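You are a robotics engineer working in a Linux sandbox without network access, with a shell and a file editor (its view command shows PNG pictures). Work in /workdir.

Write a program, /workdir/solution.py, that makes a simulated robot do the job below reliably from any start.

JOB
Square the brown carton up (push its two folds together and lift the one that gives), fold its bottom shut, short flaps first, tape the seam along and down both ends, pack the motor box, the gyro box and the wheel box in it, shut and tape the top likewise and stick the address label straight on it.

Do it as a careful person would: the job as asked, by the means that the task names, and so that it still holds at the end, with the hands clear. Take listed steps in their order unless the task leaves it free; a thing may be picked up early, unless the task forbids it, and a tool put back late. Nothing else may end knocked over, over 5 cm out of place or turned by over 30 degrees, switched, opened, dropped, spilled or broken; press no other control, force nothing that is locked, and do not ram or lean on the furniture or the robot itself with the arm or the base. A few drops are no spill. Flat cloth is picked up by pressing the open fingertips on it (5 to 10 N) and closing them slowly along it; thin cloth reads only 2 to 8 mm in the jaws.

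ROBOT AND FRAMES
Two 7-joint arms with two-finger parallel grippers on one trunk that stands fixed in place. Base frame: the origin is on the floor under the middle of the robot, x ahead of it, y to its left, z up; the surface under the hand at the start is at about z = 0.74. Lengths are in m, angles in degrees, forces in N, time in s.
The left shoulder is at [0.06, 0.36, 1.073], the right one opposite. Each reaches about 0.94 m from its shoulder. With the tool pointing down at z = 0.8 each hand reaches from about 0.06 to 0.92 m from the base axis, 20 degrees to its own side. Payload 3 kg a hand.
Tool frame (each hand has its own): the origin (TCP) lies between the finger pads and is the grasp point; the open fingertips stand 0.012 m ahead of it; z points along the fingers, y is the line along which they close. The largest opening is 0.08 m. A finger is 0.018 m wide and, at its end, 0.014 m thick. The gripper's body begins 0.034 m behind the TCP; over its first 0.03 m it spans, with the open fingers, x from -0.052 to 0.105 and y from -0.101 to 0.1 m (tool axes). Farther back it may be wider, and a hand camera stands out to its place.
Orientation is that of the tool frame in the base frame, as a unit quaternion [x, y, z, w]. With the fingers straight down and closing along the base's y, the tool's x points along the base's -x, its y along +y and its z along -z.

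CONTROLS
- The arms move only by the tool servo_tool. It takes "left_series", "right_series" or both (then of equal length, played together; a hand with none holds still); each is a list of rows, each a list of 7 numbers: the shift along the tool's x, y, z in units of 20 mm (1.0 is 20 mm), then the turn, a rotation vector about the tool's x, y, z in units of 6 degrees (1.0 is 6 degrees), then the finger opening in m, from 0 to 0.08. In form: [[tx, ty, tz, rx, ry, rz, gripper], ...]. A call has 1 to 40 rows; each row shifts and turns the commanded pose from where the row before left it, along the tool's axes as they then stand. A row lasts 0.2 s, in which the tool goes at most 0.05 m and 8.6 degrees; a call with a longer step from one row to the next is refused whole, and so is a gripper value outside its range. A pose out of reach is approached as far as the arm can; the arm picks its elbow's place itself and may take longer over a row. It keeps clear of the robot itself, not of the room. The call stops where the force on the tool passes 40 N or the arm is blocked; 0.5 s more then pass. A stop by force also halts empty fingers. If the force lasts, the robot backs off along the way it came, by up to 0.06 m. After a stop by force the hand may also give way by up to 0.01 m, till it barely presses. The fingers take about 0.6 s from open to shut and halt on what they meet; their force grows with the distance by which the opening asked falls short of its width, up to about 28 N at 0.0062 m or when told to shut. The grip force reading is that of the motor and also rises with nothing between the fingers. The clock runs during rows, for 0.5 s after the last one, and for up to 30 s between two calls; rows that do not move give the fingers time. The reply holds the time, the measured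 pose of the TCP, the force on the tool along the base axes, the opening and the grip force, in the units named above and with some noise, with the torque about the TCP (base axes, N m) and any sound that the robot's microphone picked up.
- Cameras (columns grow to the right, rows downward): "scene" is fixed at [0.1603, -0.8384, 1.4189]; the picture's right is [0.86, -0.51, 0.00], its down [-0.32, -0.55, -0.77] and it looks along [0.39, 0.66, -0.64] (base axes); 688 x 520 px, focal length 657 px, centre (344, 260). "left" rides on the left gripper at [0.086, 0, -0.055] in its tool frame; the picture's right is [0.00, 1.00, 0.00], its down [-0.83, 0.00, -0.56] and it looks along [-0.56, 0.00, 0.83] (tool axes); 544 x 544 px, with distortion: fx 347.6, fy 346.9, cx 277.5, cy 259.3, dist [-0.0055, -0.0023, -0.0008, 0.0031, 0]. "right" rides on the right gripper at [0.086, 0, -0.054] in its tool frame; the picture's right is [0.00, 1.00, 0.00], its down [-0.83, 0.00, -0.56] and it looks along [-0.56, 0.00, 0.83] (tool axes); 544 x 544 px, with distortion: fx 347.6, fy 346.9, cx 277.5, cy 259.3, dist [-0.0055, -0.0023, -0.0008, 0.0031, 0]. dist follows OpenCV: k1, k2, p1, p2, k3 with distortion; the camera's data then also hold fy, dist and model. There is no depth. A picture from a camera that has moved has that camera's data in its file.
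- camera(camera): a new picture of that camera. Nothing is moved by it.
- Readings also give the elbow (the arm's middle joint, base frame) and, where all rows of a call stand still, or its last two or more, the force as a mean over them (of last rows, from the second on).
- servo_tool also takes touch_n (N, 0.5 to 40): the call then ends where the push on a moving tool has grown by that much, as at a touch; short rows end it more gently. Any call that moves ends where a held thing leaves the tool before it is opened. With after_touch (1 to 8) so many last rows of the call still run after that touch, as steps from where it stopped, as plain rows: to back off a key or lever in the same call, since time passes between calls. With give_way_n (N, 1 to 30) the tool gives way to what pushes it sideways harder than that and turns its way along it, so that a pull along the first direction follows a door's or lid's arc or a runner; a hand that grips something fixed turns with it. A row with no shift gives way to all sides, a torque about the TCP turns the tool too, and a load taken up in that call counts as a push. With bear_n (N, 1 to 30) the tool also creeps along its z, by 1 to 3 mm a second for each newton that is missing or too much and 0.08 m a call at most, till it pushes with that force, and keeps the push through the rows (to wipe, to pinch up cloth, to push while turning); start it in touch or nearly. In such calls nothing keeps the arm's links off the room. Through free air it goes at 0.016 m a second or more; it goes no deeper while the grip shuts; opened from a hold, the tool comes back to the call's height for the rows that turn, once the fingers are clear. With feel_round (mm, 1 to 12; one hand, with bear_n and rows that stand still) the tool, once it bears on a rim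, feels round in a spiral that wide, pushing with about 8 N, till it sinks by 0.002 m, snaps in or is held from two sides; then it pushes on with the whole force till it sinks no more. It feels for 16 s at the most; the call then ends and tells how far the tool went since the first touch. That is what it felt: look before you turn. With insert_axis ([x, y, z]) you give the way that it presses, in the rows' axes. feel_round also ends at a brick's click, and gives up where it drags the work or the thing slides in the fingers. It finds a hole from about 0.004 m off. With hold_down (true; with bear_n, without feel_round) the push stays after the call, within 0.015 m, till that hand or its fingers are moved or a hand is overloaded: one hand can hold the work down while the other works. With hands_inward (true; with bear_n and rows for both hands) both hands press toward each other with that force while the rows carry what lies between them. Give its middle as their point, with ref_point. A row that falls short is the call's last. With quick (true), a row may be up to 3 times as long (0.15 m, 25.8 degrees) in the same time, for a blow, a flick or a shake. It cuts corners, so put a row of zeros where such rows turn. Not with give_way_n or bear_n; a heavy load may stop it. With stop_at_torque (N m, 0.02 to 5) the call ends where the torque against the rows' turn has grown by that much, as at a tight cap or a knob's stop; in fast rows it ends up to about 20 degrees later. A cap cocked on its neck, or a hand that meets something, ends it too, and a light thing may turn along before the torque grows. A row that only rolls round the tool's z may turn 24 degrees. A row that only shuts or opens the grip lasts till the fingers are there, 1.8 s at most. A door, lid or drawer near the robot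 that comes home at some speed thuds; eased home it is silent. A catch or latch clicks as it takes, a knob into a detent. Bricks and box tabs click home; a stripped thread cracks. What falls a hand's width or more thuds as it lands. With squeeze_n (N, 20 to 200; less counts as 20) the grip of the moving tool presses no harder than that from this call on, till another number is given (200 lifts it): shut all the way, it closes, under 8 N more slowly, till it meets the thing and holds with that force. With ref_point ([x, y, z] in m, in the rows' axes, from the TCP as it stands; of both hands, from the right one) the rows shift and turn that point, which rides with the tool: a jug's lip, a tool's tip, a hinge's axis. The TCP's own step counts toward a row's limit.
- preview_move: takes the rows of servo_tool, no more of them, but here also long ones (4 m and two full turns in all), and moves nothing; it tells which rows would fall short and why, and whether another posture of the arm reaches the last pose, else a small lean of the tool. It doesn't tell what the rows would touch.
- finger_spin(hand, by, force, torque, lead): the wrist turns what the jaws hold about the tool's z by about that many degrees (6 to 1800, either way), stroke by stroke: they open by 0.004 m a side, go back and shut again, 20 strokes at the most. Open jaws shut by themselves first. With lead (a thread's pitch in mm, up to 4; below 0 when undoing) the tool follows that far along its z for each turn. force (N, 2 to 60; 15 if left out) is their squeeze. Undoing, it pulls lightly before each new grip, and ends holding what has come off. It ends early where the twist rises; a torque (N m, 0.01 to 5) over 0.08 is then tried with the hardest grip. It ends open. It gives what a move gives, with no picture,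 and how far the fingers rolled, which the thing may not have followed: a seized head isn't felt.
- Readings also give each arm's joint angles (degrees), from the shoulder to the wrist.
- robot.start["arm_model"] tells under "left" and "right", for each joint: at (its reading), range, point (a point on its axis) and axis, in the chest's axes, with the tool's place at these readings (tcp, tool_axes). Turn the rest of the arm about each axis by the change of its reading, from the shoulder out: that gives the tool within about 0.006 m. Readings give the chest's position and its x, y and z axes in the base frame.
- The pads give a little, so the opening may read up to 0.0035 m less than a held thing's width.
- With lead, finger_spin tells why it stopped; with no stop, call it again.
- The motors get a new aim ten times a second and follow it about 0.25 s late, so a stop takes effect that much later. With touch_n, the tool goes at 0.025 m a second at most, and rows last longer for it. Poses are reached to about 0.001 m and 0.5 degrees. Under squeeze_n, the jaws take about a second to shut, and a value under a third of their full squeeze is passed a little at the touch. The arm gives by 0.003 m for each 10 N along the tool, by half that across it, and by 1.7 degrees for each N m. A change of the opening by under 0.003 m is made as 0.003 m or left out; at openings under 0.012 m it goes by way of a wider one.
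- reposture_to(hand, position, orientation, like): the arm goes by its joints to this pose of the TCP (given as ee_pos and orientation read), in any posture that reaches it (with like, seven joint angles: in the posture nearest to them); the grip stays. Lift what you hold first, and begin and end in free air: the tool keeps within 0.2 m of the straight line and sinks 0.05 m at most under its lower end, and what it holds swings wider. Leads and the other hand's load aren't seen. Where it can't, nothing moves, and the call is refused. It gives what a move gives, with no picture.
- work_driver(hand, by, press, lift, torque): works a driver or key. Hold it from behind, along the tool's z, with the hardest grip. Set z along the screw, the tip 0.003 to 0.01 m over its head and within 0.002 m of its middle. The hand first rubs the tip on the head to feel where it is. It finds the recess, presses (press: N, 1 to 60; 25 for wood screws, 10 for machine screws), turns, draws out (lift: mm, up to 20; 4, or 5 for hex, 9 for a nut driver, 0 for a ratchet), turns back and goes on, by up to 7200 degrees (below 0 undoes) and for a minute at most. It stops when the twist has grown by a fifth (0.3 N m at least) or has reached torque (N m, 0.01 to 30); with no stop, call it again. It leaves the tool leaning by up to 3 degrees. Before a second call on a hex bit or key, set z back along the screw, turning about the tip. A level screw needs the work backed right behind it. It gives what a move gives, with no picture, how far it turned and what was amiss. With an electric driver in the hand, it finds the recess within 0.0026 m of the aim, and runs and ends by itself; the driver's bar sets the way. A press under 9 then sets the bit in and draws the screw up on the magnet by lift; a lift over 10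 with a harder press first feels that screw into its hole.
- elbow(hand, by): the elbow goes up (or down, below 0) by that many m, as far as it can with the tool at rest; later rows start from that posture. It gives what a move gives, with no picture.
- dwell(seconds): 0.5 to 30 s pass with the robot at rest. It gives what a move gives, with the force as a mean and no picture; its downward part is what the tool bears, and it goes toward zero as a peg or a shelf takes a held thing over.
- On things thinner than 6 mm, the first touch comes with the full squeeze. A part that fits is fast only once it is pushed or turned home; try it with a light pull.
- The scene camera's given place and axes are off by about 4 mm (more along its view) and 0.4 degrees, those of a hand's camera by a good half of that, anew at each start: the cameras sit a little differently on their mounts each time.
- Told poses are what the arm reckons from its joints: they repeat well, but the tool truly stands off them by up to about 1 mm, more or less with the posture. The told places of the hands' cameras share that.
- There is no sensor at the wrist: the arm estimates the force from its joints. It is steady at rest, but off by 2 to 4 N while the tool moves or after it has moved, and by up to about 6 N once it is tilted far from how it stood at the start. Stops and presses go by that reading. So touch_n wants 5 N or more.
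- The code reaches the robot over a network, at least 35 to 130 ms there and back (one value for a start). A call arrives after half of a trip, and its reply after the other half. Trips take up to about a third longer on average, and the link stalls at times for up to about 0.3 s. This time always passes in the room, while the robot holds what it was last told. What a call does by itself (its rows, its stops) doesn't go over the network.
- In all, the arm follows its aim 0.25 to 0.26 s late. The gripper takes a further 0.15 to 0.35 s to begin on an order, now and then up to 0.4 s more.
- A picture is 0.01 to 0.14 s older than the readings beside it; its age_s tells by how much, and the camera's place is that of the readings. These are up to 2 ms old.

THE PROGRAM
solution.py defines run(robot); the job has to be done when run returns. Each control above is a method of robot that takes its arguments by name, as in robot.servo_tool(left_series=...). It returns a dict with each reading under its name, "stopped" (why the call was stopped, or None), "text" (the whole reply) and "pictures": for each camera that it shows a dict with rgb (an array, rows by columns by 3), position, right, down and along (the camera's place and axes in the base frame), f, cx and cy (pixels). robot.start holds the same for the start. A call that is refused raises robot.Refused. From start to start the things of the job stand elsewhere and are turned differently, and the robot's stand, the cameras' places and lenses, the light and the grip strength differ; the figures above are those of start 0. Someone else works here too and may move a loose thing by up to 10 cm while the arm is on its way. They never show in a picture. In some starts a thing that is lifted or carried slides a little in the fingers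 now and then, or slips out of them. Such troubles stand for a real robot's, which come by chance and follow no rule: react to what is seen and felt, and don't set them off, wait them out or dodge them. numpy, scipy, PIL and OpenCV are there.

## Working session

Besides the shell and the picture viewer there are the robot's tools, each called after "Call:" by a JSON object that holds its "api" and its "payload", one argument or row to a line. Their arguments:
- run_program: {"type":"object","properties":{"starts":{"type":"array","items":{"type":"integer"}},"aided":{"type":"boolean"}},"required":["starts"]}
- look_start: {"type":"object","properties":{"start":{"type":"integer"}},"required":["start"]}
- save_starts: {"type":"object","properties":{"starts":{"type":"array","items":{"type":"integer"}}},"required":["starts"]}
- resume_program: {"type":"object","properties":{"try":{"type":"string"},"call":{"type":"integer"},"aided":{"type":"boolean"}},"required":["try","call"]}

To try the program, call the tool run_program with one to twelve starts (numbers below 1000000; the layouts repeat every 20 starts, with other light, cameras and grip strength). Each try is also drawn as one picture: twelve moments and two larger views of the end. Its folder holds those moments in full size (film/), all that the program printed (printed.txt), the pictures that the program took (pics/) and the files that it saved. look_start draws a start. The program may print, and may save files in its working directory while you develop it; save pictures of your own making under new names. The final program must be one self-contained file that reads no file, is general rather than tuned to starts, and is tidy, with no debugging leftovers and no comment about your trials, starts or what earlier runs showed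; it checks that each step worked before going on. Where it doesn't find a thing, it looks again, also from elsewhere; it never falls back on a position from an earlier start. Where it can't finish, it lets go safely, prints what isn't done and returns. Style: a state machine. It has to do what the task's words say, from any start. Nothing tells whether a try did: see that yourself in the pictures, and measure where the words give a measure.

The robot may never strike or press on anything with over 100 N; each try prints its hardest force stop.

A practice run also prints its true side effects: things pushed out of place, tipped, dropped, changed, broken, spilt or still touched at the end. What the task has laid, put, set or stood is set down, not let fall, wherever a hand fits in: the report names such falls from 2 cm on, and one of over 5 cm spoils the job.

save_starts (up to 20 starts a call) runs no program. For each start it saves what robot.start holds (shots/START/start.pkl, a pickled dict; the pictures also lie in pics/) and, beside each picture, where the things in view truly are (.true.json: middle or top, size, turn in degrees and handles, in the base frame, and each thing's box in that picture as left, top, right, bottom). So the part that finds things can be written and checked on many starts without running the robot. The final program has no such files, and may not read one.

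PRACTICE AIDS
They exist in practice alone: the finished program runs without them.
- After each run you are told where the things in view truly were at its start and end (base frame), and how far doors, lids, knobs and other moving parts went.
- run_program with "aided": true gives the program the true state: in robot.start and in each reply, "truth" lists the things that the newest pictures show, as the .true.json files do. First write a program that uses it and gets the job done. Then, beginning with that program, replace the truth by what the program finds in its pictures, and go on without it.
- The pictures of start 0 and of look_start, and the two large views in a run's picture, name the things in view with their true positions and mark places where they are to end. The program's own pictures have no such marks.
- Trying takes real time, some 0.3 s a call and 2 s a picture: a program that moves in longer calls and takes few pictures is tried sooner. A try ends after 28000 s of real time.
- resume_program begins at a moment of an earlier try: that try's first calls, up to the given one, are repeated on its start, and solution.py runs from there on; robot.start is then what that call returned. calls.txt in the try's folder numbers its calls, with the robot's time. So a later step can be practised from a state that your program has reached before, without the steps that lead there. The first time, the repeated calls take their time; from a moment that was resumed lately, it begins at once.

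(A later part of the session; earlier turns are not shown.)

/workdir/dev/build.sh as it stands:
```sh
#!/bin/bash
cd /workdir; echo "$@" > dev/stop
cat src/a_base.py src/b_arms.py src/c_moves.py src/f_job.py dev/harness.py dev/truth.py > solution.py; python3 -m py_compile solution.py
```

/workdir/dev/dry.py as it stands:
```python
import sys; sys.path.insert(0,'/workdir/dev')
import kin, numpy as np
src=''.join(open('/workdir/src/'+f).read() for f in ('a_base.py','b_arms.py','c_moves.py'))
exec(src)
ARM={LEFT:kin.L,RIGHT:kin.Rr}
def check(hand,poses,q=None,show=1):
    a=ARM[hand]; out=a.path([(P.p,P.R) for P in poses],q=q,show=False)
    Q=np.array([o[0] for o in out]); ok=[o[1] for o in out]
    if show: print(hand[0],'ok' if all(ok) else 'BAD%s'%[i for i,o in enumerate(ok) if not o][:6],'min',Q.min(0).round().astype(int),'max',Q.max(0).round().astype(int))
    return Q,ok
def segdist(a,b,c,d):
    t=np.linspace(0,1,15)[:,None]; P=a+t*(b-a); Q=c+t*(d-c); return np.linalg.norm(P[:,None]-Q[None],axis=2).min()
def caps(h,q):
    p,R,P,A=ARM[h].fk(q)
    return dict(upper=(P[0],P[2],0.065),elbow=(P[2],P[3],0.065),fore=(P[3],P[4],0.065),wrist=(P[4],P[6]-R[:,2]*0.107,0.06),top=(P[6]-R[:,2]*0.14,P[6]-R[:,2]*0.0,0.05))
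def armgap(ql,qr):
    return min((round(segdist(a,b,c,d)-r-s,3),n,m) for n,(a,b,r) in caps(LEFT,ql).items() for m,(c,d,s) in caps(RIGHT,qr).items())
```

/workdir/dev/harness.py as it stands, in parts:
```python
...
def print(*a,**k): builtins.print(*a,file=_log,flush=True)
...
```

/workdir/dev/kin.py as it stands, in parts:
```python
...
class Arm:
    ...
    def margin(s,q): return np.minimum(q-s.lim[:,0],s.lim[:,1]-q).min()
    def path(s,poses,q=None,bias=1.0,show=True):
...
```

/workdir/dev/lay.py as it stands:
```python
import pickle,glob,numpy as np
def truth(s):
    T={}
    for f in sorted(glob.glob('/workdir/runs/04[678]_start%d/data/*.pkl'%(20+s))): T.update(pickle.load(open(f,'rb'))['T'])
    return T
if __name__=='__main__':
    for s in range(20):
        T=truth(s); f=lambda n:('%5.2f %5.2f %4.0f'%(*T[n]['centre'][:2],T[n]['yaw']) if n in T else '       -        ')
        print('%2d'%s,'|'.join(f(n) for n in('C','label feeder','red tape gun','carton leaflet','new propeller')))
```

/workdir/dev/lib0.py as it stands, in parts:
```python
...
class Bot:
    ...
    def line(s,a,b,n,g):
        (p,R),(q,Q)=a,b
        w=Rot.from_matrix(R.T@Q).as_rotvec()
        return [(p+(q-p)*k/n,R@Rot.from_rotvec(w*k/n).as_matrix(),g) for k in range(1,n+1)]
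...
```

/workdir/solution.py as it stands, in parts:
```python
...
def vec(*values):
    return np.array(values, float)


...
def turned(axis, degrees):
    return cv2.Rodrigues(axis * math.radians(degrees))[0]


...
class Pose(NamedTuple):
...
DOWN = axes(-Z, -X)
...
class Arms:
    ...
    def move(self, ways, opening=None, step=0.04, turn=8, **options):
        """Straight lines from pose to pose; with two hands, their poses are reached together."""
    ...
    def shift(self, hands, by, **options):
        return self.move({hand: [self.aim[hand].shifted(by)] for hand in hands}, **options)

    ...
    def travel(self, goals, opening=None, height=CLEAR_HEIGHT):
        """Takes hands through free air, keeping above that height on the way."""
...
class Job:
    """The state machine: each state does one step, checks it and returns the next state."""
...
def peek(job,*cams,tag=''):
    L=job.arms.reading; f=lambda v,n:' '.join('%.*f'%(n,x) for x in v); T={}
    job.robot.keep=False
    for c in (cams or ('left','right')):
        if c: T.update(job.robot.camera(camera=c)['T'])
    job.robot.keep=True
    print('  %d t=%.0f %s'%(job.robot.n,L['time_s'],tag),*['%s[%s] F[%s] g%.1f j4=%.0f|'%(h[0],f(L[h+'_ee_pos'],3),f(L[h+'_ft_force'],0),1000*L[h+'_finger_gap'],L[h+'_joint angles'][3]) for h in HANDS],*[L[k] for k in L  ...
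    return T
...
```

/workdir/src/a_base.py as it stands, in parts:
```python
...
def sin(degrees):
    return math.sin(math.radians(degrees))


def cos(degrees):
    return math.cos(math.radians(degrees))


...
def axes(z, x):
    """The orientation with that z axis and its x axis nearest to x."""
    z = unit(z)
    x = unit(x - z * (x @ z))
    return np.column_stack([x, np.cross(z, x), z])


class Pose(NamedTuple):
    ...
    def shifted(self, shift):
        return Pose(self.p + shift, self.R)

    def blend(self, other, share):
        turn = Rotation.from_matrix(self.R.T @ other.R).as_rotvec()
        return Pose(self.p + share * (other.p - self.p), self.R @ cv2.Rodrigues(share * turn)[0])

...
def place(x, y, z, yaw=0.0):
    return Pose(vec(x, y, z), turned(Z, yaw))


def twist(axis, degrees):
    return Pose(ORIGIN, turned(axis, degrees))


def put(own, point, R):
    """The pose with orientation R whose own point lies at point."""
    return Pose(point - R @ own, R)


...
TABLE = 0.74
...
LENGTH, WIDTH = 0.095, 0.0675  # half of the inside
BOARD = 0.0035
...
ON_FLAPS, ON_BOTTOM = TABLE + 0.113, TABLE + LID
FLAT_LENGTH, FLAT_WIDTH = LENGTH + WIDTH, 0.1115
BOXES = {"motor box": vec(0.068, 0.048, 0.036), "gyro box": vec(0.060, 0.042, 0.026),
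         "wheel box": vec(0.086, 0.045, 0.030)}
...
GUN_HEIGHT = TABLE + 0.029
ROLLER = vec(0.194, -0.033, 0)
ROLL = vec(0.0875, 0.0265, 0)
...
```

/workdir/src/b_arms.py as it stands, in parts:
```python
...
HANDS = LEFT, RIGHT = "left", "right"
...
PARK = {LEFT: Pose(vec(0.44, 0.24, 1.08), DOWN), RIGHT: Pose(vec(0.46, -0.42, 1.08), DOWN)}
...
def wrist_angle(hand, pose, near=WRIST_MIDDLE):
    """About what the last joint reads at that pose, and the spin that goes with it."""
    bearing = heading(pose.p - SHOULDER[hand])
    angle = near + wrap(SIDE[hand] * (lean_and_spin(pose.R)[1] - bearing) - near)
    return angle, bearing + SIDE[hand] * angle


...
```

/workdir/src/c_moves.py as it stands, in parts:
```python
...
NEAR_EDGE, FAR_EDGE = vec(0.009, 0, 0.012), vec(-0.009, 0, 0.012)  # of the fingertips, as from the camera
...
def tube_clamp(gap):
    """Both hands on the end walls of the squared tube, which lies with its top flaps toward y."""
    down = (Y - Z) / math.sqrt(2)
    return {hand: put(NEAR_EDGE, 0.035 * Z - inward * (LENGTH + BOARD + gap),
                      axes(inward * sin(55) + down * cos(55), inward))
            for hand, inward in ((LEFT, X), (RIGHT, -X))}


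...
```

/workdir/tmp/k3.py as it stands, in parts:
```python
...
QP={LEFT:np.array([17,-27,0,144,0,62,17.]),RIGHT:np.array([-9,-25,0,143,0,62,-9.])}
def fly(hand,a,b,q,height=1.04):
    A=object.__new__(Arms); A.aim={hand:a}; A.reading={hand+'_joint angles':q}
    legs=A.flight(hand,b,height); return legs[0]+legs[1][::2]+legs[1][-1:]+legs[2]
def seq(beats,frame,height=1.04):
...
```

View /workdir/tmp/m.png

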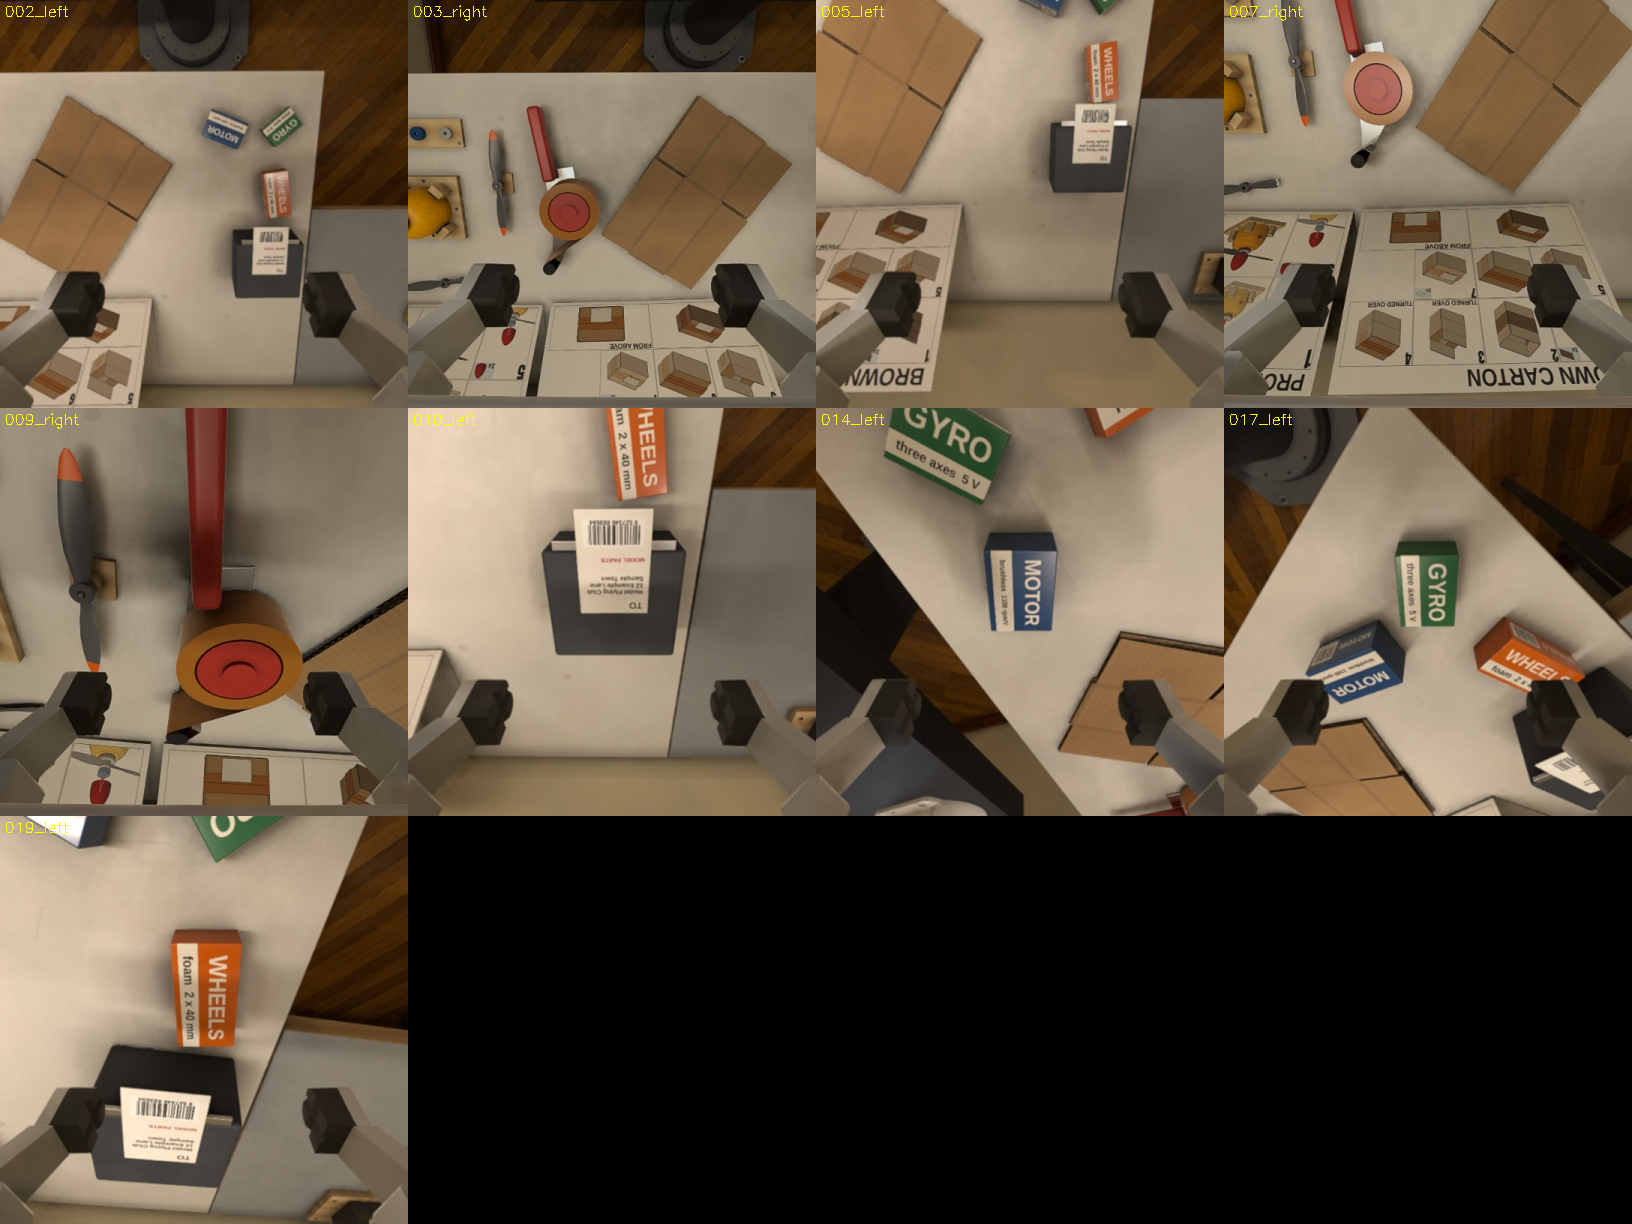

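```bash
cd /workdir; cat > tmp/k6.py <<'E'
exec(open('/workdir/tmp/k3.py').read().split('def tests')[0])
w=lambda F,b:{h:F@p for h,p in b.items()}
for yaw in(-110,-90,-70,-50,-30,-10):
    tube=place(0.52,-0.17,TABLE+0.071,yaw)
    for hand in HANDS:
        poses=[tube.shifted(0.1*Z)@tube_clamp(0.04)[hand],tube@tube_clamp(0)[hand]]
        pre=fly(hand,PARK[hand],poses[0],QP[hand])
        Q,ok=check(hand,pre+poses,QP[hand],show=0)
        print(yaw,hand,all(ok),ok[-1],Q[-1].round(),ARM[hand].margin(Q[-1]).round(), np.round(wrist_angle(hand,poses[-1])), poses[-1].R[:,2].round(2),poses[-1].R[:,0].round(2))
print(ARM[LEFT].lim)
E
python3 tmp/k6.py
```

```text
-110 left True True [  3.  40.  32. 114. 102.  35. -24.] 59.0 [86. 46.] [ 0.1  -0.91 -0.41] [-0.74 -0.34  0.58]
-110 right True True [ -4.  11.   2. 157. 129.  58. -41.] 17.0 [ 97. -86.] [ 0.66  0.63 -0.41] [-0.35  0.74  0.58]
-90 left True True [ 26.  29.  12. 124. 144.  40. -39.] 20.0 [108.  66.] [ 0.41 -0.82 -0.41] [-0.58 -0.57  0.58]
-90 right True True [-11.  18.   4. 145. 100.  61. -32.] 29.0 [ 75. -66.] [ 0.41  0.82 -0.41] [-0.58  0.57  0.58]
-70 left False False [-55. -76. 112. 131. 163.  43.  26.] 1.0 [131.  86.] [ 0.66 -0.63 -0.41] [-0.35 -0.74  0.58]
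-70 right True True [-10.  27.   2. 129.  77.  69. -25.] 45.0 [ 55. -46.] [ 0.1   0.91 -0.41] [-0.74  0.34  0.58]
-50 left True True [  55.   25.   -1.  131. -140.   46.  -67.] 24.0 [-206. -254.] [ 0.84 -0.37 -0.41] [-0.08 -0.81  0.58]
-50 right True True [ -8.  36.   2. 111.  60.  79. -20.] 63.0 [ 37. -26.] [-0.22  0.89 -0.41] [-0.81  0.07  0.58]
-30 left True True [  64.   29.   -0.  125. -106.   56.  -78.] 49.0 [-182. -234.] [ 0.91 -0.06 -0.41] [ 0.21 -0.79  0.58]
-30 right True True [ -5.  47.   3.  91.  46.  92. -17.] 52.0 [19. -6.] [-0.51  0.76 -0.41] [-0.79 -0.21  0.58]
-10 left True True [ 64.  38.   8. 109. -82.  72. -86.] 61.0 [-159. -214.] [ 0.88  0.26 -0.41] [ 0.46 -0.67  0.58]
-10 right True True [  0.  60.   4.  67.  35. 108. -16.] 39.0 [ 2. 14.] [-0.74  0.54 -0.41] [-0.67 -0.47  0.58]
[[-164.  164.]
 [ -99.   99.]
 [-164.  164.]
 [   6.  174.]
 [-164.  164.]
 [ -33.  179.]
 [-209.  119.]]
```

```bash
cd /workdir; cat dev/maps.py; cat > dev/scene.py <<'E'
import sys; sys.path.insert(0,'/workdir/dev')
from lay import truth
LEAF={0:0.69,2:0.82,4:0.88,5:0.82,6:0.777}
def scene(s):
    T=truth(s); d={}
    C=T['C']; d['flat']=place(*C['centre'][:2],TABLE,C['yaw'])@place(0.066,0,0)
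    G=T['red tape gun']; d['gun']=place(*G['centre'][:2],GUN_HEIGHT,G['yaw'])@place(-0.0523,-0.0173,0)
    d['boxes']={n:place(*T[n]['centre'],T[n]['yaw']) for n in BOXES}
    L=T['address label']; d['label']=place(*L['centre'][:2],0.815,L['yaw']+90)
    P=T.get('new propeller'); d['front']=P['centre'][0]-0.2 if P else 0.40; d['left']=P['centre'][1]+0.815 if P else 0.2
    d['leaf']=T['carton leaflet']['centre'][0]-0.0965 if 'carton leaflet' in T else LEAF[s]
    return d
E
cat > tmp/map.py <<'E'
src=''.join(open('/workdir/src/'+f).read() for f in ('a_base.py','b_arms.py','c_moves.py')); exec(src); exec(open('/workdir/dev/scene.py').read())
S=400
def px(P): P=np.asarray(P); return np.stack([(0.35-P[...,1])*S,(0.95-P[...,0])*S],-1).round().astype(np.int32)
def rect(im,F,x0,x1,y0,y1,c,t=-1):
    q=px(F([[x0,y0,0],[x1,y0,0],[x1,y1,0],[x0,y1,0]])); cv2.fillPoly(im,[q],c) if t<0 else cv2.polylines(im,[q],True,c,t)
def draw(d,s):
    im=np.full((300,400,3),90,np.uint8); I=place(0,0,0)
    rect(im,I,d['front'],1,-1,d['left'],(235,235,235)); rect(im,I,d['leaf'],1,-1,0,(170,170,170))
    for y in np.arange(-0.6,0.4,0.1): cv2.line(im,px([0.2,y,0]),px([1,y,0]),(200,200,200),1)
    for x in np.arange(0.3,1,0.1): cv2.line(im,px([x,-1,0]),px([x,1,0]),(200,200,200),1)
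    rect(im,d['flat'],-FLAT_LENGTH,FLAT_LENGTH,-FLAT_WIDTH,FLAT_WIDTH,(90,150,200)); cv2.arrowedLine(im,px(d['flat'].p),px(d['flat'](0.1*X)),(0,0,0),1)
    g=d['gun']; rect(im,g,-0.101,0.03,-0.011,0.011,(0,0,200)); cv2.circle(im,px(g(ROLL)),int(0.055*S),(0,120,230),-1); cv2.circle(im,px(g(ROLLER)),int(0.012*S),(0,0,0),-1)
    for (n,b),c in zip(d['boxes'].items(),((200,80,0),(0,150,0),(0,100,255))): h=BOXES[n]/2; rect(im,b,-h[0],h[0],-h[1],h[1],c)
    rect(im,d['label'],-0.021,0.097,-0.06,0.06,(40,40,40)); rect(im,d['label'],-0.045,0.045,-0.03,0.03,(255,255,255))
    cv2.drawMarker(im,px([0.5,0,0]),(0,0,255),0,8)
    cv2.putText(im,str(s),(4,16),0,0.6,(0,255,255),2); return im
if __name__=='__main__':
    ims=[draw(scene(s),s) for s in range(20)]
    cv2.imwrite('/workdir/tmp/m.png',np.vstack([np.hstack(ims[i:i+4]) for i in range(0,20,4)]))
E
python3 tmp/map.py
```

```text
import sys,pickle; sys.path.insert(0,'dev')
from vis import *
ims=[]
for s in range(20):
    d=pickle.load(open(f'shots/{s}/start.pkl','rb'))
    res=0.0025
    im=ortho(d['pictures']['scene'],(1.0,0.4,0.74),(0,-1,0),(-1,0,0),440,340,res)
    for y in np.arange(-0.6,0.41,0.2):
        u=int((0.4-y)/res); cv2.line(im,(u,0),(u,340),(0,200,255) if abs(y)>0.01 else (255,0,0),1)
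    for x in np.arange(0.2,1.0,0.2):
        v=int((1-x)/res); cv2.line(im,(0,v),(440,v),(0,200,255),1); cv2.putText(im,'%.1f'%x,(0,v),0,0.4,(255,255,0),1)
    cv2.putText(im,str(s),(10,30),0,1,(255,255,0),2)
    ims.append(im)
save('tmp/m.png',np.vstack([np.hstack(ims[k*5:k*5+5]) for k in range(4)]))
```

View /workdir/tmp/m.png

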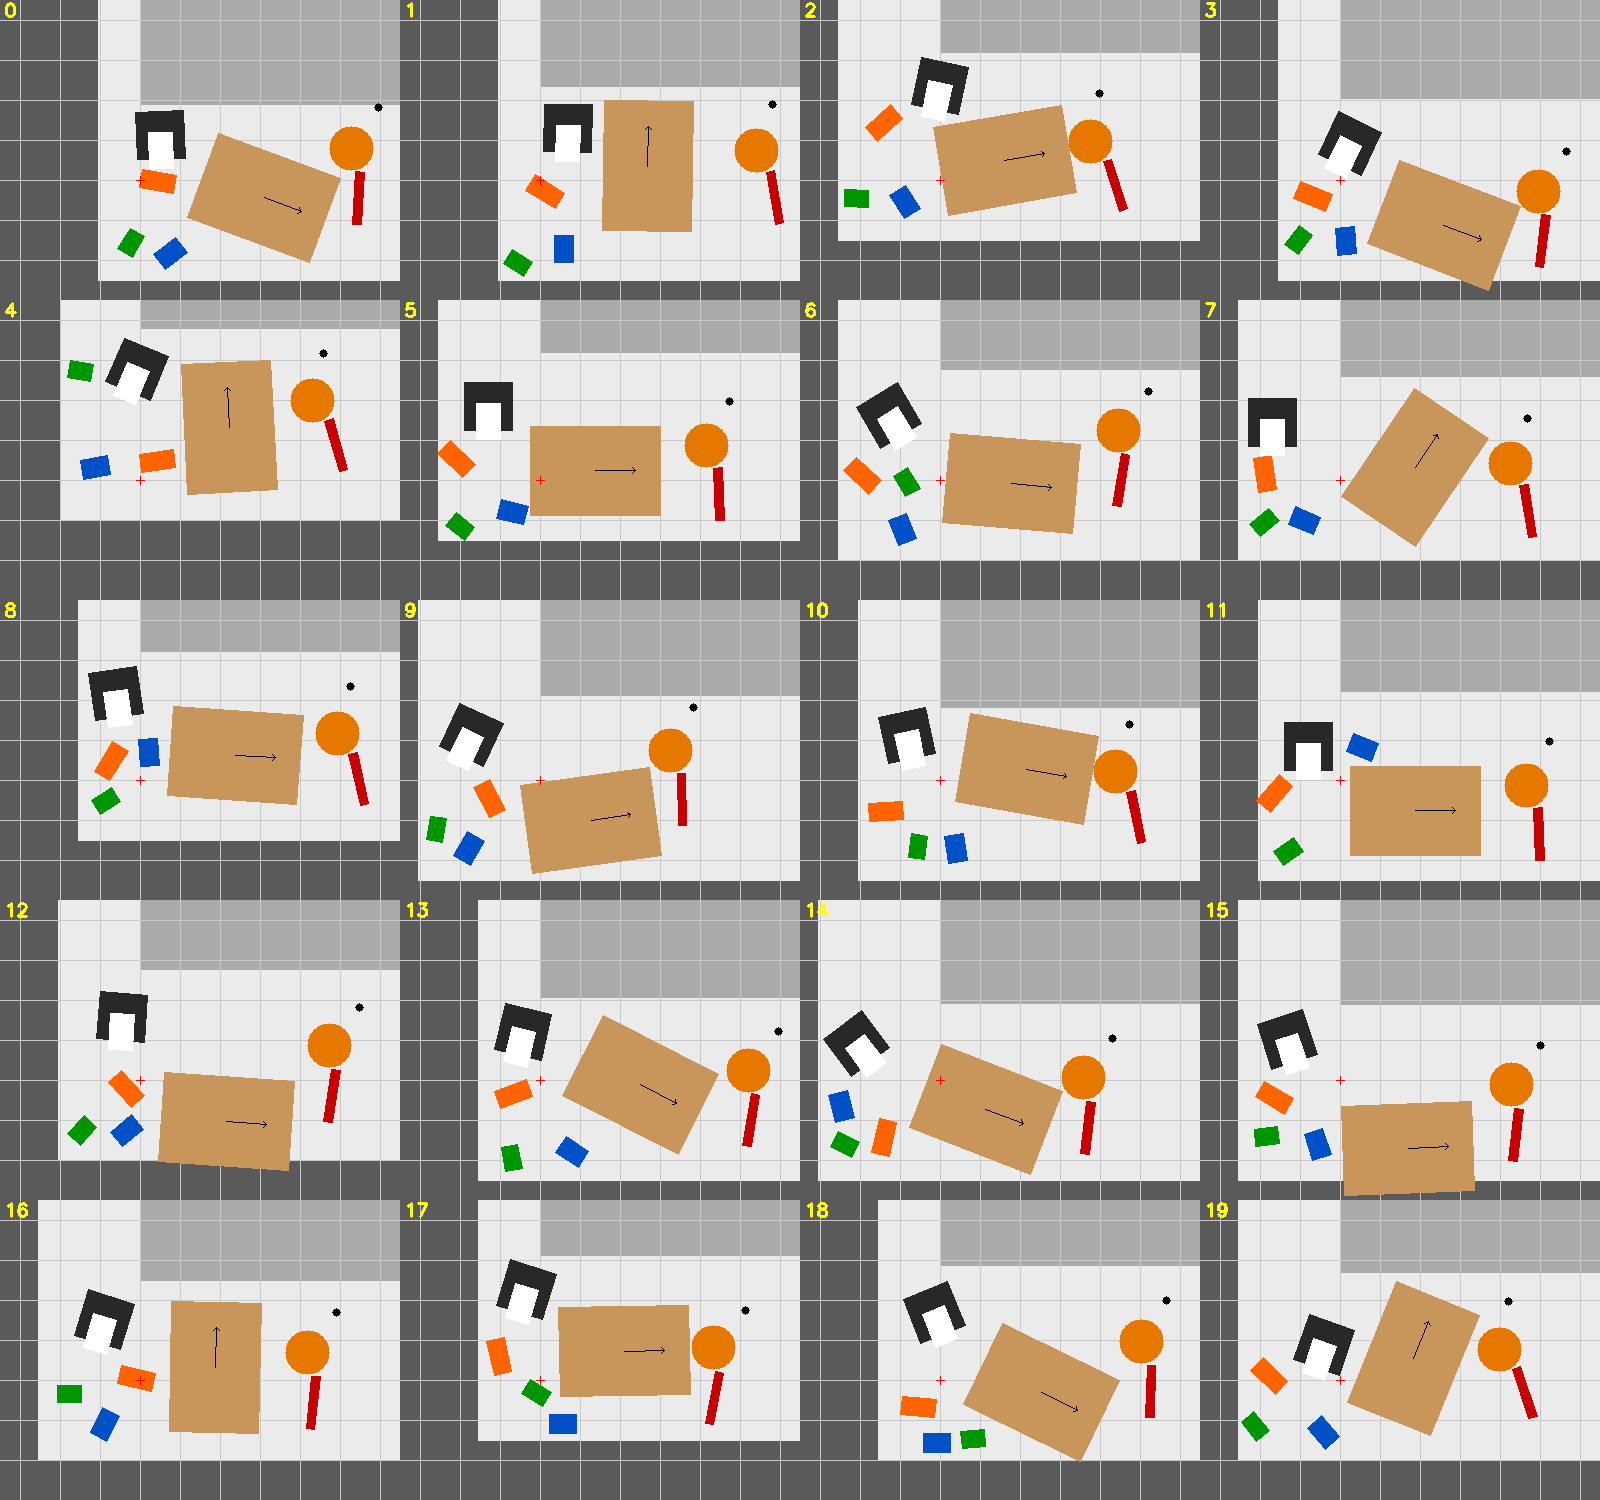

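```bash
cd /workdir; cat > tmp/k7.py <<'E'
exec(open('/workdir/tmp/k3.py').read().split('def tests')[0])
w=lambda F,b:{h:F@p for h,p in b.items()}
def clamp(gap,a,lean,cam):
    down = Y*sin(lean) - Z*cos(lean)
    return {hand: put(NEAR_EDGE if cam>0 else FAR_EDGE, 0.035 * Z - inward * (LENGTH + BOARD + gap),
                      axes(inward * sin(a) + down * cos(a), inward*cam))
            for hand, inward in ((LEFT, X), (RIGHT, -X))}
def one(k):
    a,lean,cam,gy,(x,y),yaw=k
    tube=place(x,y,TABLE+0.071,yaw); goal=place(0.52,y,ON_FLAPS,gy)
    ways=[tube.shifted(0.1*Z),tube]+[tube.shifted(0.08 * Z).blend(goal.shifted(0.04 * Z), share) @ twist(X, -90 * share) for share in(0,.25,.5,.75,1)]
    return k,seq([w(f,clamp(0,a,lean,cam)) for f in ways],place(0,0,0))
if __name__=='__main__':
    yaws=(-125,-110,-90,-70,-50,-30,-10)
    ks=list(itertools.product((25,38),(35,45),(1,),(-90,),((0.46,-0.15),(0.5,-0.28),(0.6,-0.2)),yaws))
    R=dict(Pool(2).map(one,ks))
    print(' '*30,*['%-7d'%y for y in yaws])
    for k in ks[::len(yaws)]: print('%-30s'%str(k[:5]),*['%2d/%-3d|'%R[(*k[:5],y)] for y in yaws])
E
time python3 tmp/k7.py
```

```text
                               -125    -110    -90     -70     -50     -30     -10    
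(25, 35, 1, -90, (0.46, -0.15)) -9/99 |  8/99 | 13/99 |  1/99 |  1/99 |  1/99 |  1/70 |
(25, 35, 1, -90, (0.5, -0.28)) -9/99 | -9/99 | -9/99 | -9/99 | -9/99 | -9/72 | -9/55 |
(25, 35, 1, -90, (0.6, -0.2))   5/99 |  5/99 |  5/99 |  1/99 |  1/99 |  1/95 |  1/16 |
(25, 45, 1, -90, (0.46, -0.15)) -9/99 | -9/99 | 12/99 |  1/99 |  1/99 |  1/99 |  1/55 |
(25, 45, 1, -90, (0.5, -0.28)) -9/99 |  1/99 |  1/99 |  1/99 |  1/99 |  1/54 |  1/35 |
(25, 45, 1, -90, (0.6, -0.2))  10/99 | 12/99 | 13/99 |  2/99 |  2/99 |  2/99 |  2/28 |
(38, 35, 1, -90, (0.46, -0.15)) -9/99 |  7/99 | 12/99 |  2/99 |  2/99 |  2/99 |  2/59 |
(38, 35, 1, -90, (0.5, -0.28))  1/99 |  1/99 |  1/99 |  2/99 |  2/99 |  2/64 |  2/10 |
(38, 35, 1, -90, (0.6, -0.2))   9/99 |  9/99 |  9/99 |  2/99 |  2/99 |  2/99 |  2/26 |
(38, 45, 1, -90, (0.46, -0.15)) -9/99 |  2/99 |  5/99 |  1/99 |  1/99 |  1/99 |  1/43 |
(38, 45, 1, -90, (0.5, -0.28))  4/99 |  8/99 |  8/99 |  2/99 |  2/99 |  2/47 |  2/14 |
(38, 45, 1, -90, (0.6, -0.2))  -9/99 | 16/99 | 16/99 |  2/99 |  2/99 |  2/99 |  2/34 |
real	0m24.928s
user	0m46.419s
sys	0m0.176s
```

```bash
cd /workdir; cat > tmp/k8.py <<'E'
exec(open('/workdir/tmp/k7.py').read().split('def one')[0])
for a,yaw in((55,-90),(30,-90),(30,-50)):
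  tube=place(0.5,-0.2,TABLE+0.071,yaw); goal=place(0.52,-0.2,ON_FLAPS,-90)
  ways=[tube.shifted(0.1*Z),tube]+[tube.shifted(0.08 * Z).blend(goal.shifted(0.04 * Z), share) @ twist(X, -90 * share) for share in(0,.25,.5,.75,1)]
  for hand in HANDS:
    poses=[f@clamp(0,a,45,1)[hand] for f in ways]
    pre=fly(hand,PARK[hand],poses[0],QP[hand])
    Q,ok=check(hand,pre+poses,QP[hand],show=0); print(a,yaw,hand,all(ok)); print(Q[len(pre)+1:].round().astype(int))
E
python3 tmp/k8.py; grep -A3 "== stand_up\|== turn_to" runs/025_start6/log.txt
```

```text
55 -90 left True
[[ 36  29   6 124 149  40 -39]
 [ 46  18  -2 126 145  34 -28]
 [ 30  21  13 121 115  28  12]
 [ 19  26  20 117  87  34  50]
 [ 28  31   5 109  77  54  76]
 [ 35  39  -8  99  79  75  94]]
55 -90 right True
[[-12  17  -1 147  96  64 -33]
 [ -9   2  -4 151  91  63 -21]
 [ -6   5  -5 144  75  62   9]
 [ -4  12  -7 134  62  68  36]
 [  3  22 -15 122  55  82  57]
 [ 17  37 -34 108  58 104  72]]
30 -90 left True
[[ -60  -71  113  122  148   31   33]
 [ -57  -62  106  125  135   29   38]
 [ -67  -52  107  121  105   43   61]
 [ -78  -57  105  112   94   70   78]
 [ -94  -63  107   97   93   95   90]
 [-110  -70  113   79   97  115  104]]
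30 -90 right True
[[  3   7  -3 153 126  39 -43]
 [  6  -8  -4 156 115  31 -27]
 [  5  -4  -3 150  73  30  22]
 [  4   4  -6 139  43  47  55]
 [ 22  19 -28 121  38  73  69]
 [ 36  45 -50 100  48 107  71]]
30 -50 left True
[[  56   27    5  122  -92   46 -104]
 [  52   17    9  125  -85   46 -114]
 [  32   16   13  126  -83   14 -124]
 [ -25   49   68  123  -72   24 -162]
 [ -30   76   78  109  -51   47 -192]
 [ -19   86   80   83  -31   74 -207]]
30 -50 right True
[[ -5  21   0 132  75  54 -29]
 [ -3  10  -2 134  69  58 -20]
 [  2   9  -4 132  52  51  14]
 [  8  13  -9 125  35  59  46]
 [ 23  24 -28 113  35  79  64]
 [ 36  44 -50 100  48 107  71]]
== stand_up call 20 t=47
   truth  lw=88.7 | C [0.495, -0.148, 0.742] yaw -95.0 tilt 0
== turn_to_bench call 32 t=74
   truth  lw=89.9 | C [0.45, -0.17, 0.853] yaw -90.0 tilt 90
== fold_short_flaps call 43 t=94
   truth  lw=86.6 | C [0.51, -0.102, 0.853] yaw -166.0 tilt 90
```

```bash
cd /workdir; cat > dev/x5.py <<'E'

def exp(self):
    arms=self.arms; flat=self.flat
    touch=Pose(vec(0,0,0.011+0.012),flat.R.T@turned(Z,15)@DOWN)
    arms.travel({LEFT:PARK[LEFT],RIGHT:(flat@touch).shifted(0.03*Z)},opening=0.08)
    for depth,turn,by in((0.004,-15,(0,0,0)),(0.007,-15,(-0.03,0,0)),(0.004,-15,(-0.04,-0.02,0))):
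        arms.move({RIGHT:[(flat@touch).shifted(0.003*Z)]},step=0.01)
        arms.move({RIGHT:[(flat@touch).shifted(-depth*Z)]},step=0.003); peek(self,'right')
        goal=(flat@twist(Z,turn)).shifted(vec(*by))
        arms.move({RIGHT:[(goal@touch).shifted(-depth*Z)]},step=0.005,turn=2); T=peek(self,'right')
        arms.shift([RIGHT],0.03*Z,step=0.01); T.update(peek(self,'right'))
        now=place(*T['C']['centre'][:2],TABLE,T['C']['yaw'])@place(0.066,0,0)
        print('goal',goal.p,goal.yaw,'now',now.p,now.yaw); flat=now
Job.square_up=exp
E
dev/build.sh; cat dev/x5.py >> solution.py
```

```text
(no output)
```

Call:
{"api": "run_program", "payload": {
  "starts": [21,36],
  "aided": true
}}

```text
start 21: the program ran to its end; ended at 26 s after 27 calls; force stops 0; side effects: none; picture: runs/049_start21/film.png
truly, at the start (base frame, m): brown carton middle [0.47, -0.267, 0.742], turned -1.0 degrees; motor box middle [0.328, -0.058, 0.758], turned 0.0 degrees; brown carton inside top [0.469, -0.306, 0.811], turned -1.0 degrees; gyro box middle [0.294, 0.057, 0.753], turned -123.0 degrees; wheel box middle [0.472, -0.012, 0.755], turned -122.0 degrees; address label middle [0.593, -0.069, 0.815], turned -91.0 degrees; brown carton left bottom flap middle [0.441, -0.342, 0.748], turned to 0.0 degrees (shut 90.0, open 0.0); brown carton left wall middle [0.442, -0.267, 0.748], turned to 2.0 degrees (shut 90.0, open 0.0); brown carton front bottom flap middle [0.468, -0.346, 0.742], turned to 0.0 degrees (shut 90.0, open 0.0); brown carton left top flap middle [0.443, -0.192, 0.748], turned to 0.0 degrees (shut 90.0, open 0.0); label feeder middle [0.631, -0.069, 0.777], turned -91.0 degrees; brown carton front top flap middle [0.471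, -0.188, 0.742], turned to 0.0 degrees (shut 90.0, open 0.0); brown carton back bottom flap middle [0.603, -0.349, 0.75], turned to 0.0 degrees (shut 90.0, open 0.0); brown carton back wall middle [0.605, -0.27, 0.75], turned to 178.0 degrees (shut 90.0, open 0.0); brown carton right bottom flap middle [0.631, -0.345, 0.744], turned to -0.0 degrees (shut 90.0, open 0.0); red tape gun middle [0.541, -0.554, 0.769], turned 10.0 degrees
truly, at the end (base frame, m): brown carton middle [0.417, -0.242, 0.742], turned -40.0 degrees; motor box middle [0.328, -0.058, 0.758], turned 0.0 degrees; brown carton inside top [0.393, -0.271, 0.811], turned -40.0 degrees; gyro box middle [0.294, 0.057, 0.753], turned -123.0 degrees; wheel box middle [0.472, -0.012, 0.755], turned -122.0 degrees; address label middle [0.593, -0.069, 0.815], turned -91.0 degrees; brown carton back wall middle [0.521, -0.328, 0.75], turned to 178.0 degrees (shut 90.0, open 0.0); brown carton left wall middle [0.396, -0.224, 0.748], turned to 2.0 degrees (shut 90.0, open 0.0); brown carton right wall middle [0.542, -0.346, 0.744], turned to 2.0 degrees (shut 90.0, open 0.0); brown carton back bottom flap middle [0.47, -0.389, 0.75], turned to 0.0 degrees (shut 90.0, open 0.0); brown carton back top flap middle [0.572, -0.268, 0.75], turned to 0.0 degrees (shut 90.0, open 0.0); brown carton front bottom flap middle [0.367, -0.302, 0.742], turned to 0.1 degrees (shut 90.0, open 0.0); brown carton front top flap middle [0.468, -0.181, 0.742], turned to 0.1 degrees (shut 90.0, open 0.0); brown carton left bottom flap middle [0.348, -0.282, 0.748], turned to 0.0 degrees (shut 90.0, open 0.0); brown carton left top flap middle [0.444, -0.166, 0.748], turned to 0.0 degrees (shut 90.0, open 0.0); brown carton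 right bottom flap middle [0.494, -0.404, 0.744], turned to 0.0 degrees (shut 90.0, open 0.0)
truly, parts that move: brown carton left bottom flap turns from 90 (shut) to 0 (open) degrees: 0 at the start, 0 to 0 on the way, 0 at the end; brown carton left wall turns from 90 (shut) to 0 (open) degrees: 2 at the start, 2 to 2 on the way, 2 at the end; brown carton front bottom flap turns from 90 (shut) to 0 (open) degrees: 0 at the start, 0 to 0.1 on the way, 0.1 at the end; brown carton left top flap turns from 90 (shut) to 0 (open) degrees: 0 at the start, 0 to 0 on the way, 0 at the end; brown carton front top flap turns from 90 (shut) to 0 (open) degrees: 0 at the start, 0 to 0.1 on the way, 0.1 at the end; brown carton back bottom flap turns from 90 (shut) to 0 (open) degrees: 0 at the start, 0 to 0 on the way, 0 at the end; brown carton back wall turns from 90 (shut) to 0 (open) degrees: 178 at the start, 178 to 178 on the way, 178 at the end; brown carton right bottom flap turns from 90 (shut) to 0 (open) degrees: -0 at the start, -0 to -0 on the way, 0 at the end

start 36: the program ran to its end; ended at 25 s after 27 calls; force stops 0; side effects: none; picture: runs/049_start36/film.png
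truly, at the start (base frame, m): brown carton middle [0.467, -0.186, 0.742], turned -1.0 degrees; motor box middle [0.39, 0.089, 0.758], turned 152.0 degrees; brown carton inside top [0.466, -0.225, 0.811], turned -1.0 degrees; gyro box middle [0.466, 0.177, 0.753], turned -90.0 degrees; wheel box middle [0.505, 0.01, 0.755], turned 76.0 degrees; address label middle [0.616, 0.101, 0.815], turned -107.0 degrees; brown carton back bottom flap middle [0.6, -0.268, 0.75], turned to 0.0 degrees (shut 90.0, open 0.0); red tape gun middle [0.534, -0.424, 0.769], turned -6.0 degrees; brown carton front bottom flap middle [0.465, -0.265, 0.742], turned to 0.0 degrees (shut 90.0, open 0.0); brown carton left bottom flap middle [0.437, -0.26, 0.748], turned to 0.0 degrees (shut 90.0, open 0.0); brown carton back wall middle [0.602, -0.189, 0.75], turned to 178.0 degrees (shut 90.0, open 0.0); brown carton left wall middle [0.439, -0.185, 0.748], turned to 2.0 degrees (shut 90.0, open 0.0); brown carton back top flap middle [0.604, -0.11, 0.75], turned to 0.0 degrees (shut 90.0, open 0.0); brown carton left top flap middle [0.441, -0.11, 0.748], turned to 0.0 degrees (shut 90.0, open 0.0); brown carton front top flap middle [0.469, -0.107, 0.742], turned to 0.0 degrees (shut 90.0, open 0.0); label feeder middle [0.652, 0.09, 0.777], turned -107.0 degrees
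truly, at the end (base frame, m): brown carton middle [0.414, -0.16, 0.742], turned -36.0 degrees; motor box middle [0.39, 0.089, 0.758], turned 152.0 degrees; brown carton inside top [0.391, -0.191, 0.811], turned -36.0 degrees; gyro box middle [0.466, 0.177, 0.753], turned -90.0 degrees; wheel box middle [0.505, 0.01, 0.755], turned 76.0 degrees; address label middle [0.616, 0.101, 0.815], turned -107.0 degrees; brown carton back wall middle [0.523, -0.24, 0.75], turned to 178.0 degrees (shut 90.0, open 0.0); brown carton left wall middle [0.392, -0.144, 0.748], turned to 2.0 degrees (shut 90.0, open 0.0); brown carton back bottom flap middle [0.476, -0.304, 0.75], turned to 0.4 degrees (shut 90.0, open 0.0); brown carton front bottom flap middle [0.368, -0.224, 0.742], turned to 0.1 degrees (shut 90.0, open 0.0); brown carton back top flap middle [0.57, -0.176, 0.75], turned to 0.0 degrees (shut 90.0, open 0.0); brown carton front top flap middle [0.461, -0.096, 0.742], turned to 0.1 degrees (shut 90.0, open 0.0); brown carton left bottom flap middle [0.348, -0.204, 0.748], turned to 0.0 degrees (shut 90.0, open 0.0); brown carton left top flap middle [0.436, -0.083, 0.748], turned to 0.0 degrees (shut 90.0, open 0.0); red tape gun middle [0.531, -0.435, 0.769], turned -3.0 degrees; label feeder middle [0.652, 0.09, 0.777], turned -107.0 degrees
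truly, parts that move: brown carton back bottom flap turns from 90 (shut) to 0 (open) degrees: 0 at the start, 0 to 0.4 on the way, 0.4 at the end; brown carton front bottom flap turns from 90 (shut) to 0 (open) degrees: 0 at the start, 0 to 0.1 on the way, 0.1 at the end; brown carton left bottom flap turns from 90 (shut) to 0 (open) degrees: 0 at the start, 0 to 0 on the way, 0 at the end; brown carton back wall turns from 90 (shut) to 0 (open) degrees: 178 at the start, 178 to 178 on the way, 178 at the end; brown carton left wall turns from 90 (shut) to 0 (open) degrees: 2 at the start, 2 to 2 on the way, 2 at the end; brown carton back top flap turns from 90 (shut) to 0 (open) degrees: 0 at the start, 0 to 0 on the way, 0 at the end; brown carton left top flap turns from 90 (shut) to 0 (open) degrees: 0 at the start, 0 to 0 on the way, 0 at the end; brown carton front top flap turns from 90 (shut) to 0 (open) degrees: 0 at the start, 0 to 0.1 on the way, 0.1 at the end
```

```bash
cd /workdir; for d in $(ls -d runs/* | tail -2); do cat $d/log.txt | cut -c1-220; done
```

```text
== survey call 1 t=1
      l [ 29  13   7 102  -2  66  36] elbow [0.19 0.28 1.36]
      r [  2 -29   2 156   1  54   3] elbow [-0.02 -0.36  1.39]
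   truth  lw=2 | C [0.47, -0.267, 0.742] yaw -1.0 tilt 0
   truth  lw=2 | C [0.47, -0.267, 0.742] yaw -1.0 tilt 0
   gun [0.541, -0.554, 0.769] 10.0 0
== exp call 5 t=4
      l [ 32 -16  10 133   4  64  40] elbow [0.04 0.35 1.4 ]
      r [  2 -39   2 151   2  69   4] elbow [-0.07 -0.36  1.37]
  9 t=10  l[0.440 0.240 1.080] F[-2 -0 -0] g79.9 j4=144| r[0.536 -0.268 0.764] F[-2 -1 12] g79.9 j4=138|  lw=2 | C [0.47, -0.267, 0.742] yaw -1.0 tilt 0
  11 t=12  l[0.440 0.240 1.080] F[-2 -0 -0] g79.9 j4=144| r[0.538 -0.267 0.764] F[3 2 9] g79.9 j4=138|  lw=2 | C [0.472, -0.254, 0.742] yaw -11.0 tilt 0
  13 t=13  l[0.440 0.240 1.080] F[-2 -1 -1] g79.9 j4=144| r[0.536 -0.268 0.789] F[0 -0 -2] g79.9 j4=139|  lw=2 | C [0.471, -0.254, 0.742] yaw -11.0 tilt 0
goal [ 0.536  -0.2682  0.74  ] -16.0 now [ 0.5358 -0.2666  0.74  ] -11.0
  16 t=16  l[0.439 0.240 1.080] F[-2 -1 -1] g79.9 j4=144| r[0.536 -0.267 0.764] F[-6 -2 19] g79.9 j4=138|  lw=2 | C [0.472, -0.254, 0.742] yaw -11.0 tilt 0
  18 t=18  l[0.440 0.240 1.080] F[-2 -1 -1] g79.9 j4=144| r[0.510 -0.266 0.764] F[7 -1 15] g79.9 j4=143|  lw=2 | C [0.452, -0.237, 0.742] yaw -25.0 tilt 0
  20 t=20  l[0.440 0.240 1.080] F[-1 -0 -2] g79.9 j4=144| r[0.506 -0.266 0.785] F[2 -1 -2] g79.9 j4=145|  lw=2 | C [0.448, -0.238, 0.742] yaw -25.0 tilt 0
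goal [ 0.5058 -0.2666  0.74  ] -26.0 now [ 0.5078 -0.2659  0.74  ] -25.0
  23 t=22  l[0.440 0.240 1.080] F[-1 -0 -1] g79.9 j4=144| r[0.508 -0.266 0.764] F[-4 -3 12] g79.9 j4=143|  lw=2 | C [0.448, -0.238, 0.742] yaw -25.0 tilt 0
  25 t=25  l[0.440 0.240 1.080] F[-2 -0 -1] g79.9 j4=144| r[0.472 -0.284 0.764] F[5 2 10] g79.9 j4=150|  lw=2 | C [0.42, -0.241, 0.742] yaw -40.0 tilt 0
  27 t=26  l[0.440 0.240 1.080] F[-2 -0 -1] g79.9 j4=144| r[0.467 -0.286 0.789] F[0 -1 -3] g79.9 j4=152|  lw=2 | C [0.417, -0.242, 0.742] yaw -40.0 tilt 0
goal [ 0.4678 -0.2859  0.74  ] -40.0 now [ 0.4676 -0.2844  0.74  ] -40.0
== survey call 1 t=1
      l [ 23  -6   5 129   1  58  28] elbow [0.1  0.33 1.4 ]
      r [  2  -7   5 142   1  45   6] elbow [ 0.1  -0.35  1.4 ]
   truth  lw=2 | C [0.467, -0.186, 0.742] yaw -1.0 tilt 0
   truth  lw=2 | C [0.467, -0.186, 0.742] yaw -1.0 tilt 0
   gun [0.534, -0.424, 0.769] -6.0 0
== exp call 5 t=4
      l [ 29 -17  13 133   5  64  39] elbow [0.04 0.35 1.4 ]
      r [  2 -39   2 152   2  68   4] elbow [-0.08 -0.36  1.37]
  9 t=10  l[0.440 0.240 1.081] F[1 -1 -1] g80.0 j4=144| r[0.533 -0.187 0.764] F[-4 -1 14] g80.0 j4=134|  lw=2 | C [0.467, -0.186, 0.742] yaw -1.0 tilt 0
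  11 t=12  l[0.440 0.240 1.081] F[1 -1 -1] g80.0 j4=144| r[0.534 -0.186 0.764] F[2 2 11] g79.9 j4=134|  lw=2 | C [0.47, -0.169, 0.742] yaw -15.0 tilt 0
  13 t=13  l[0.440 0.240 1.080] F[1 -0 -1] g80.0 j4=144| r[0.533 -0.187 0.789] F[0 1 0] g80.0 j4=136|  lw=2 | C [0.47, -0.169, 0.742] yaw -15.0 tilt 0
goal [ 0.533  -0.1872  0.74  ] -16.0 now [ 0.5338 -0.1861  0.74  ] -14.999999999999998
  16 t=16  l[0.440 0.240 1.081] F[1 -0 -1] g80.0 j4=144| r[0.534 -0.186 0.764] F[-6 -2 21] g80.0 j4=134|  lw=2 | C [0.47, -0.169, 0.742] yaw -15.0 tilt 0
  18 t=18  l[0.440 0.240 1.080] F[1 -0 -1] g80.0 j4=144| r[0.508 -0.185 0.764] F[6 1 15] g79.9 j4=139|  lw=2 | C [0.451, -0.153, 0.742] yaw -30.0 tilt 0
  20 t=19  l[0.441 0.240 1.080] F[1 0 -1] g80.0 j4=144| r[0.504 -0.186 0.785] F[0 0 -1] g80.0 j4=141|  lw=2 | C [0.448, -0.153, 0.742] yaw -30.0 tilt 0
goal [ 0.5038 -0.1861  0.74  ] -29.999999999999996 now [ 0.5052 -0.186   0.74  ] -29.999999999999996
  23 t=22  l[0.440 0.240 1.081] F[0 -0 -1] g80.0 j4=144| r[0.505 -0.186 0.764] F[-4 -2 13] g80.0 j4=139|  lw=2 | C [0.448, -0.153, 0.742] yaw -30.0 tilt 0
  25 t=24  l[0.440 0.240 1.080] F[0 -0 -0] g80.0 j4=144| r[0.468 -0.204 0.764] F[4 3 11] g79.7 j4=147|  lw=2 | C [0.415, -0.16, 0.742] yaw -36.0 tilt 0
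  27 t=25  l[0.441 0.240 1.080] F[0 -0 -0] g80.0 j4=144| r[0.465 -0.206 0.789] F[-0 1 -1] g80.0 j4=149|  lw=2 | C [0.414, -0.16, 0.742] yaw -36.0 tilt 0
goal [ 0.4652 -0.206   0.74  ] -45.0 now [ 0.4674 -0.1988  0.74  ] -36.0
```

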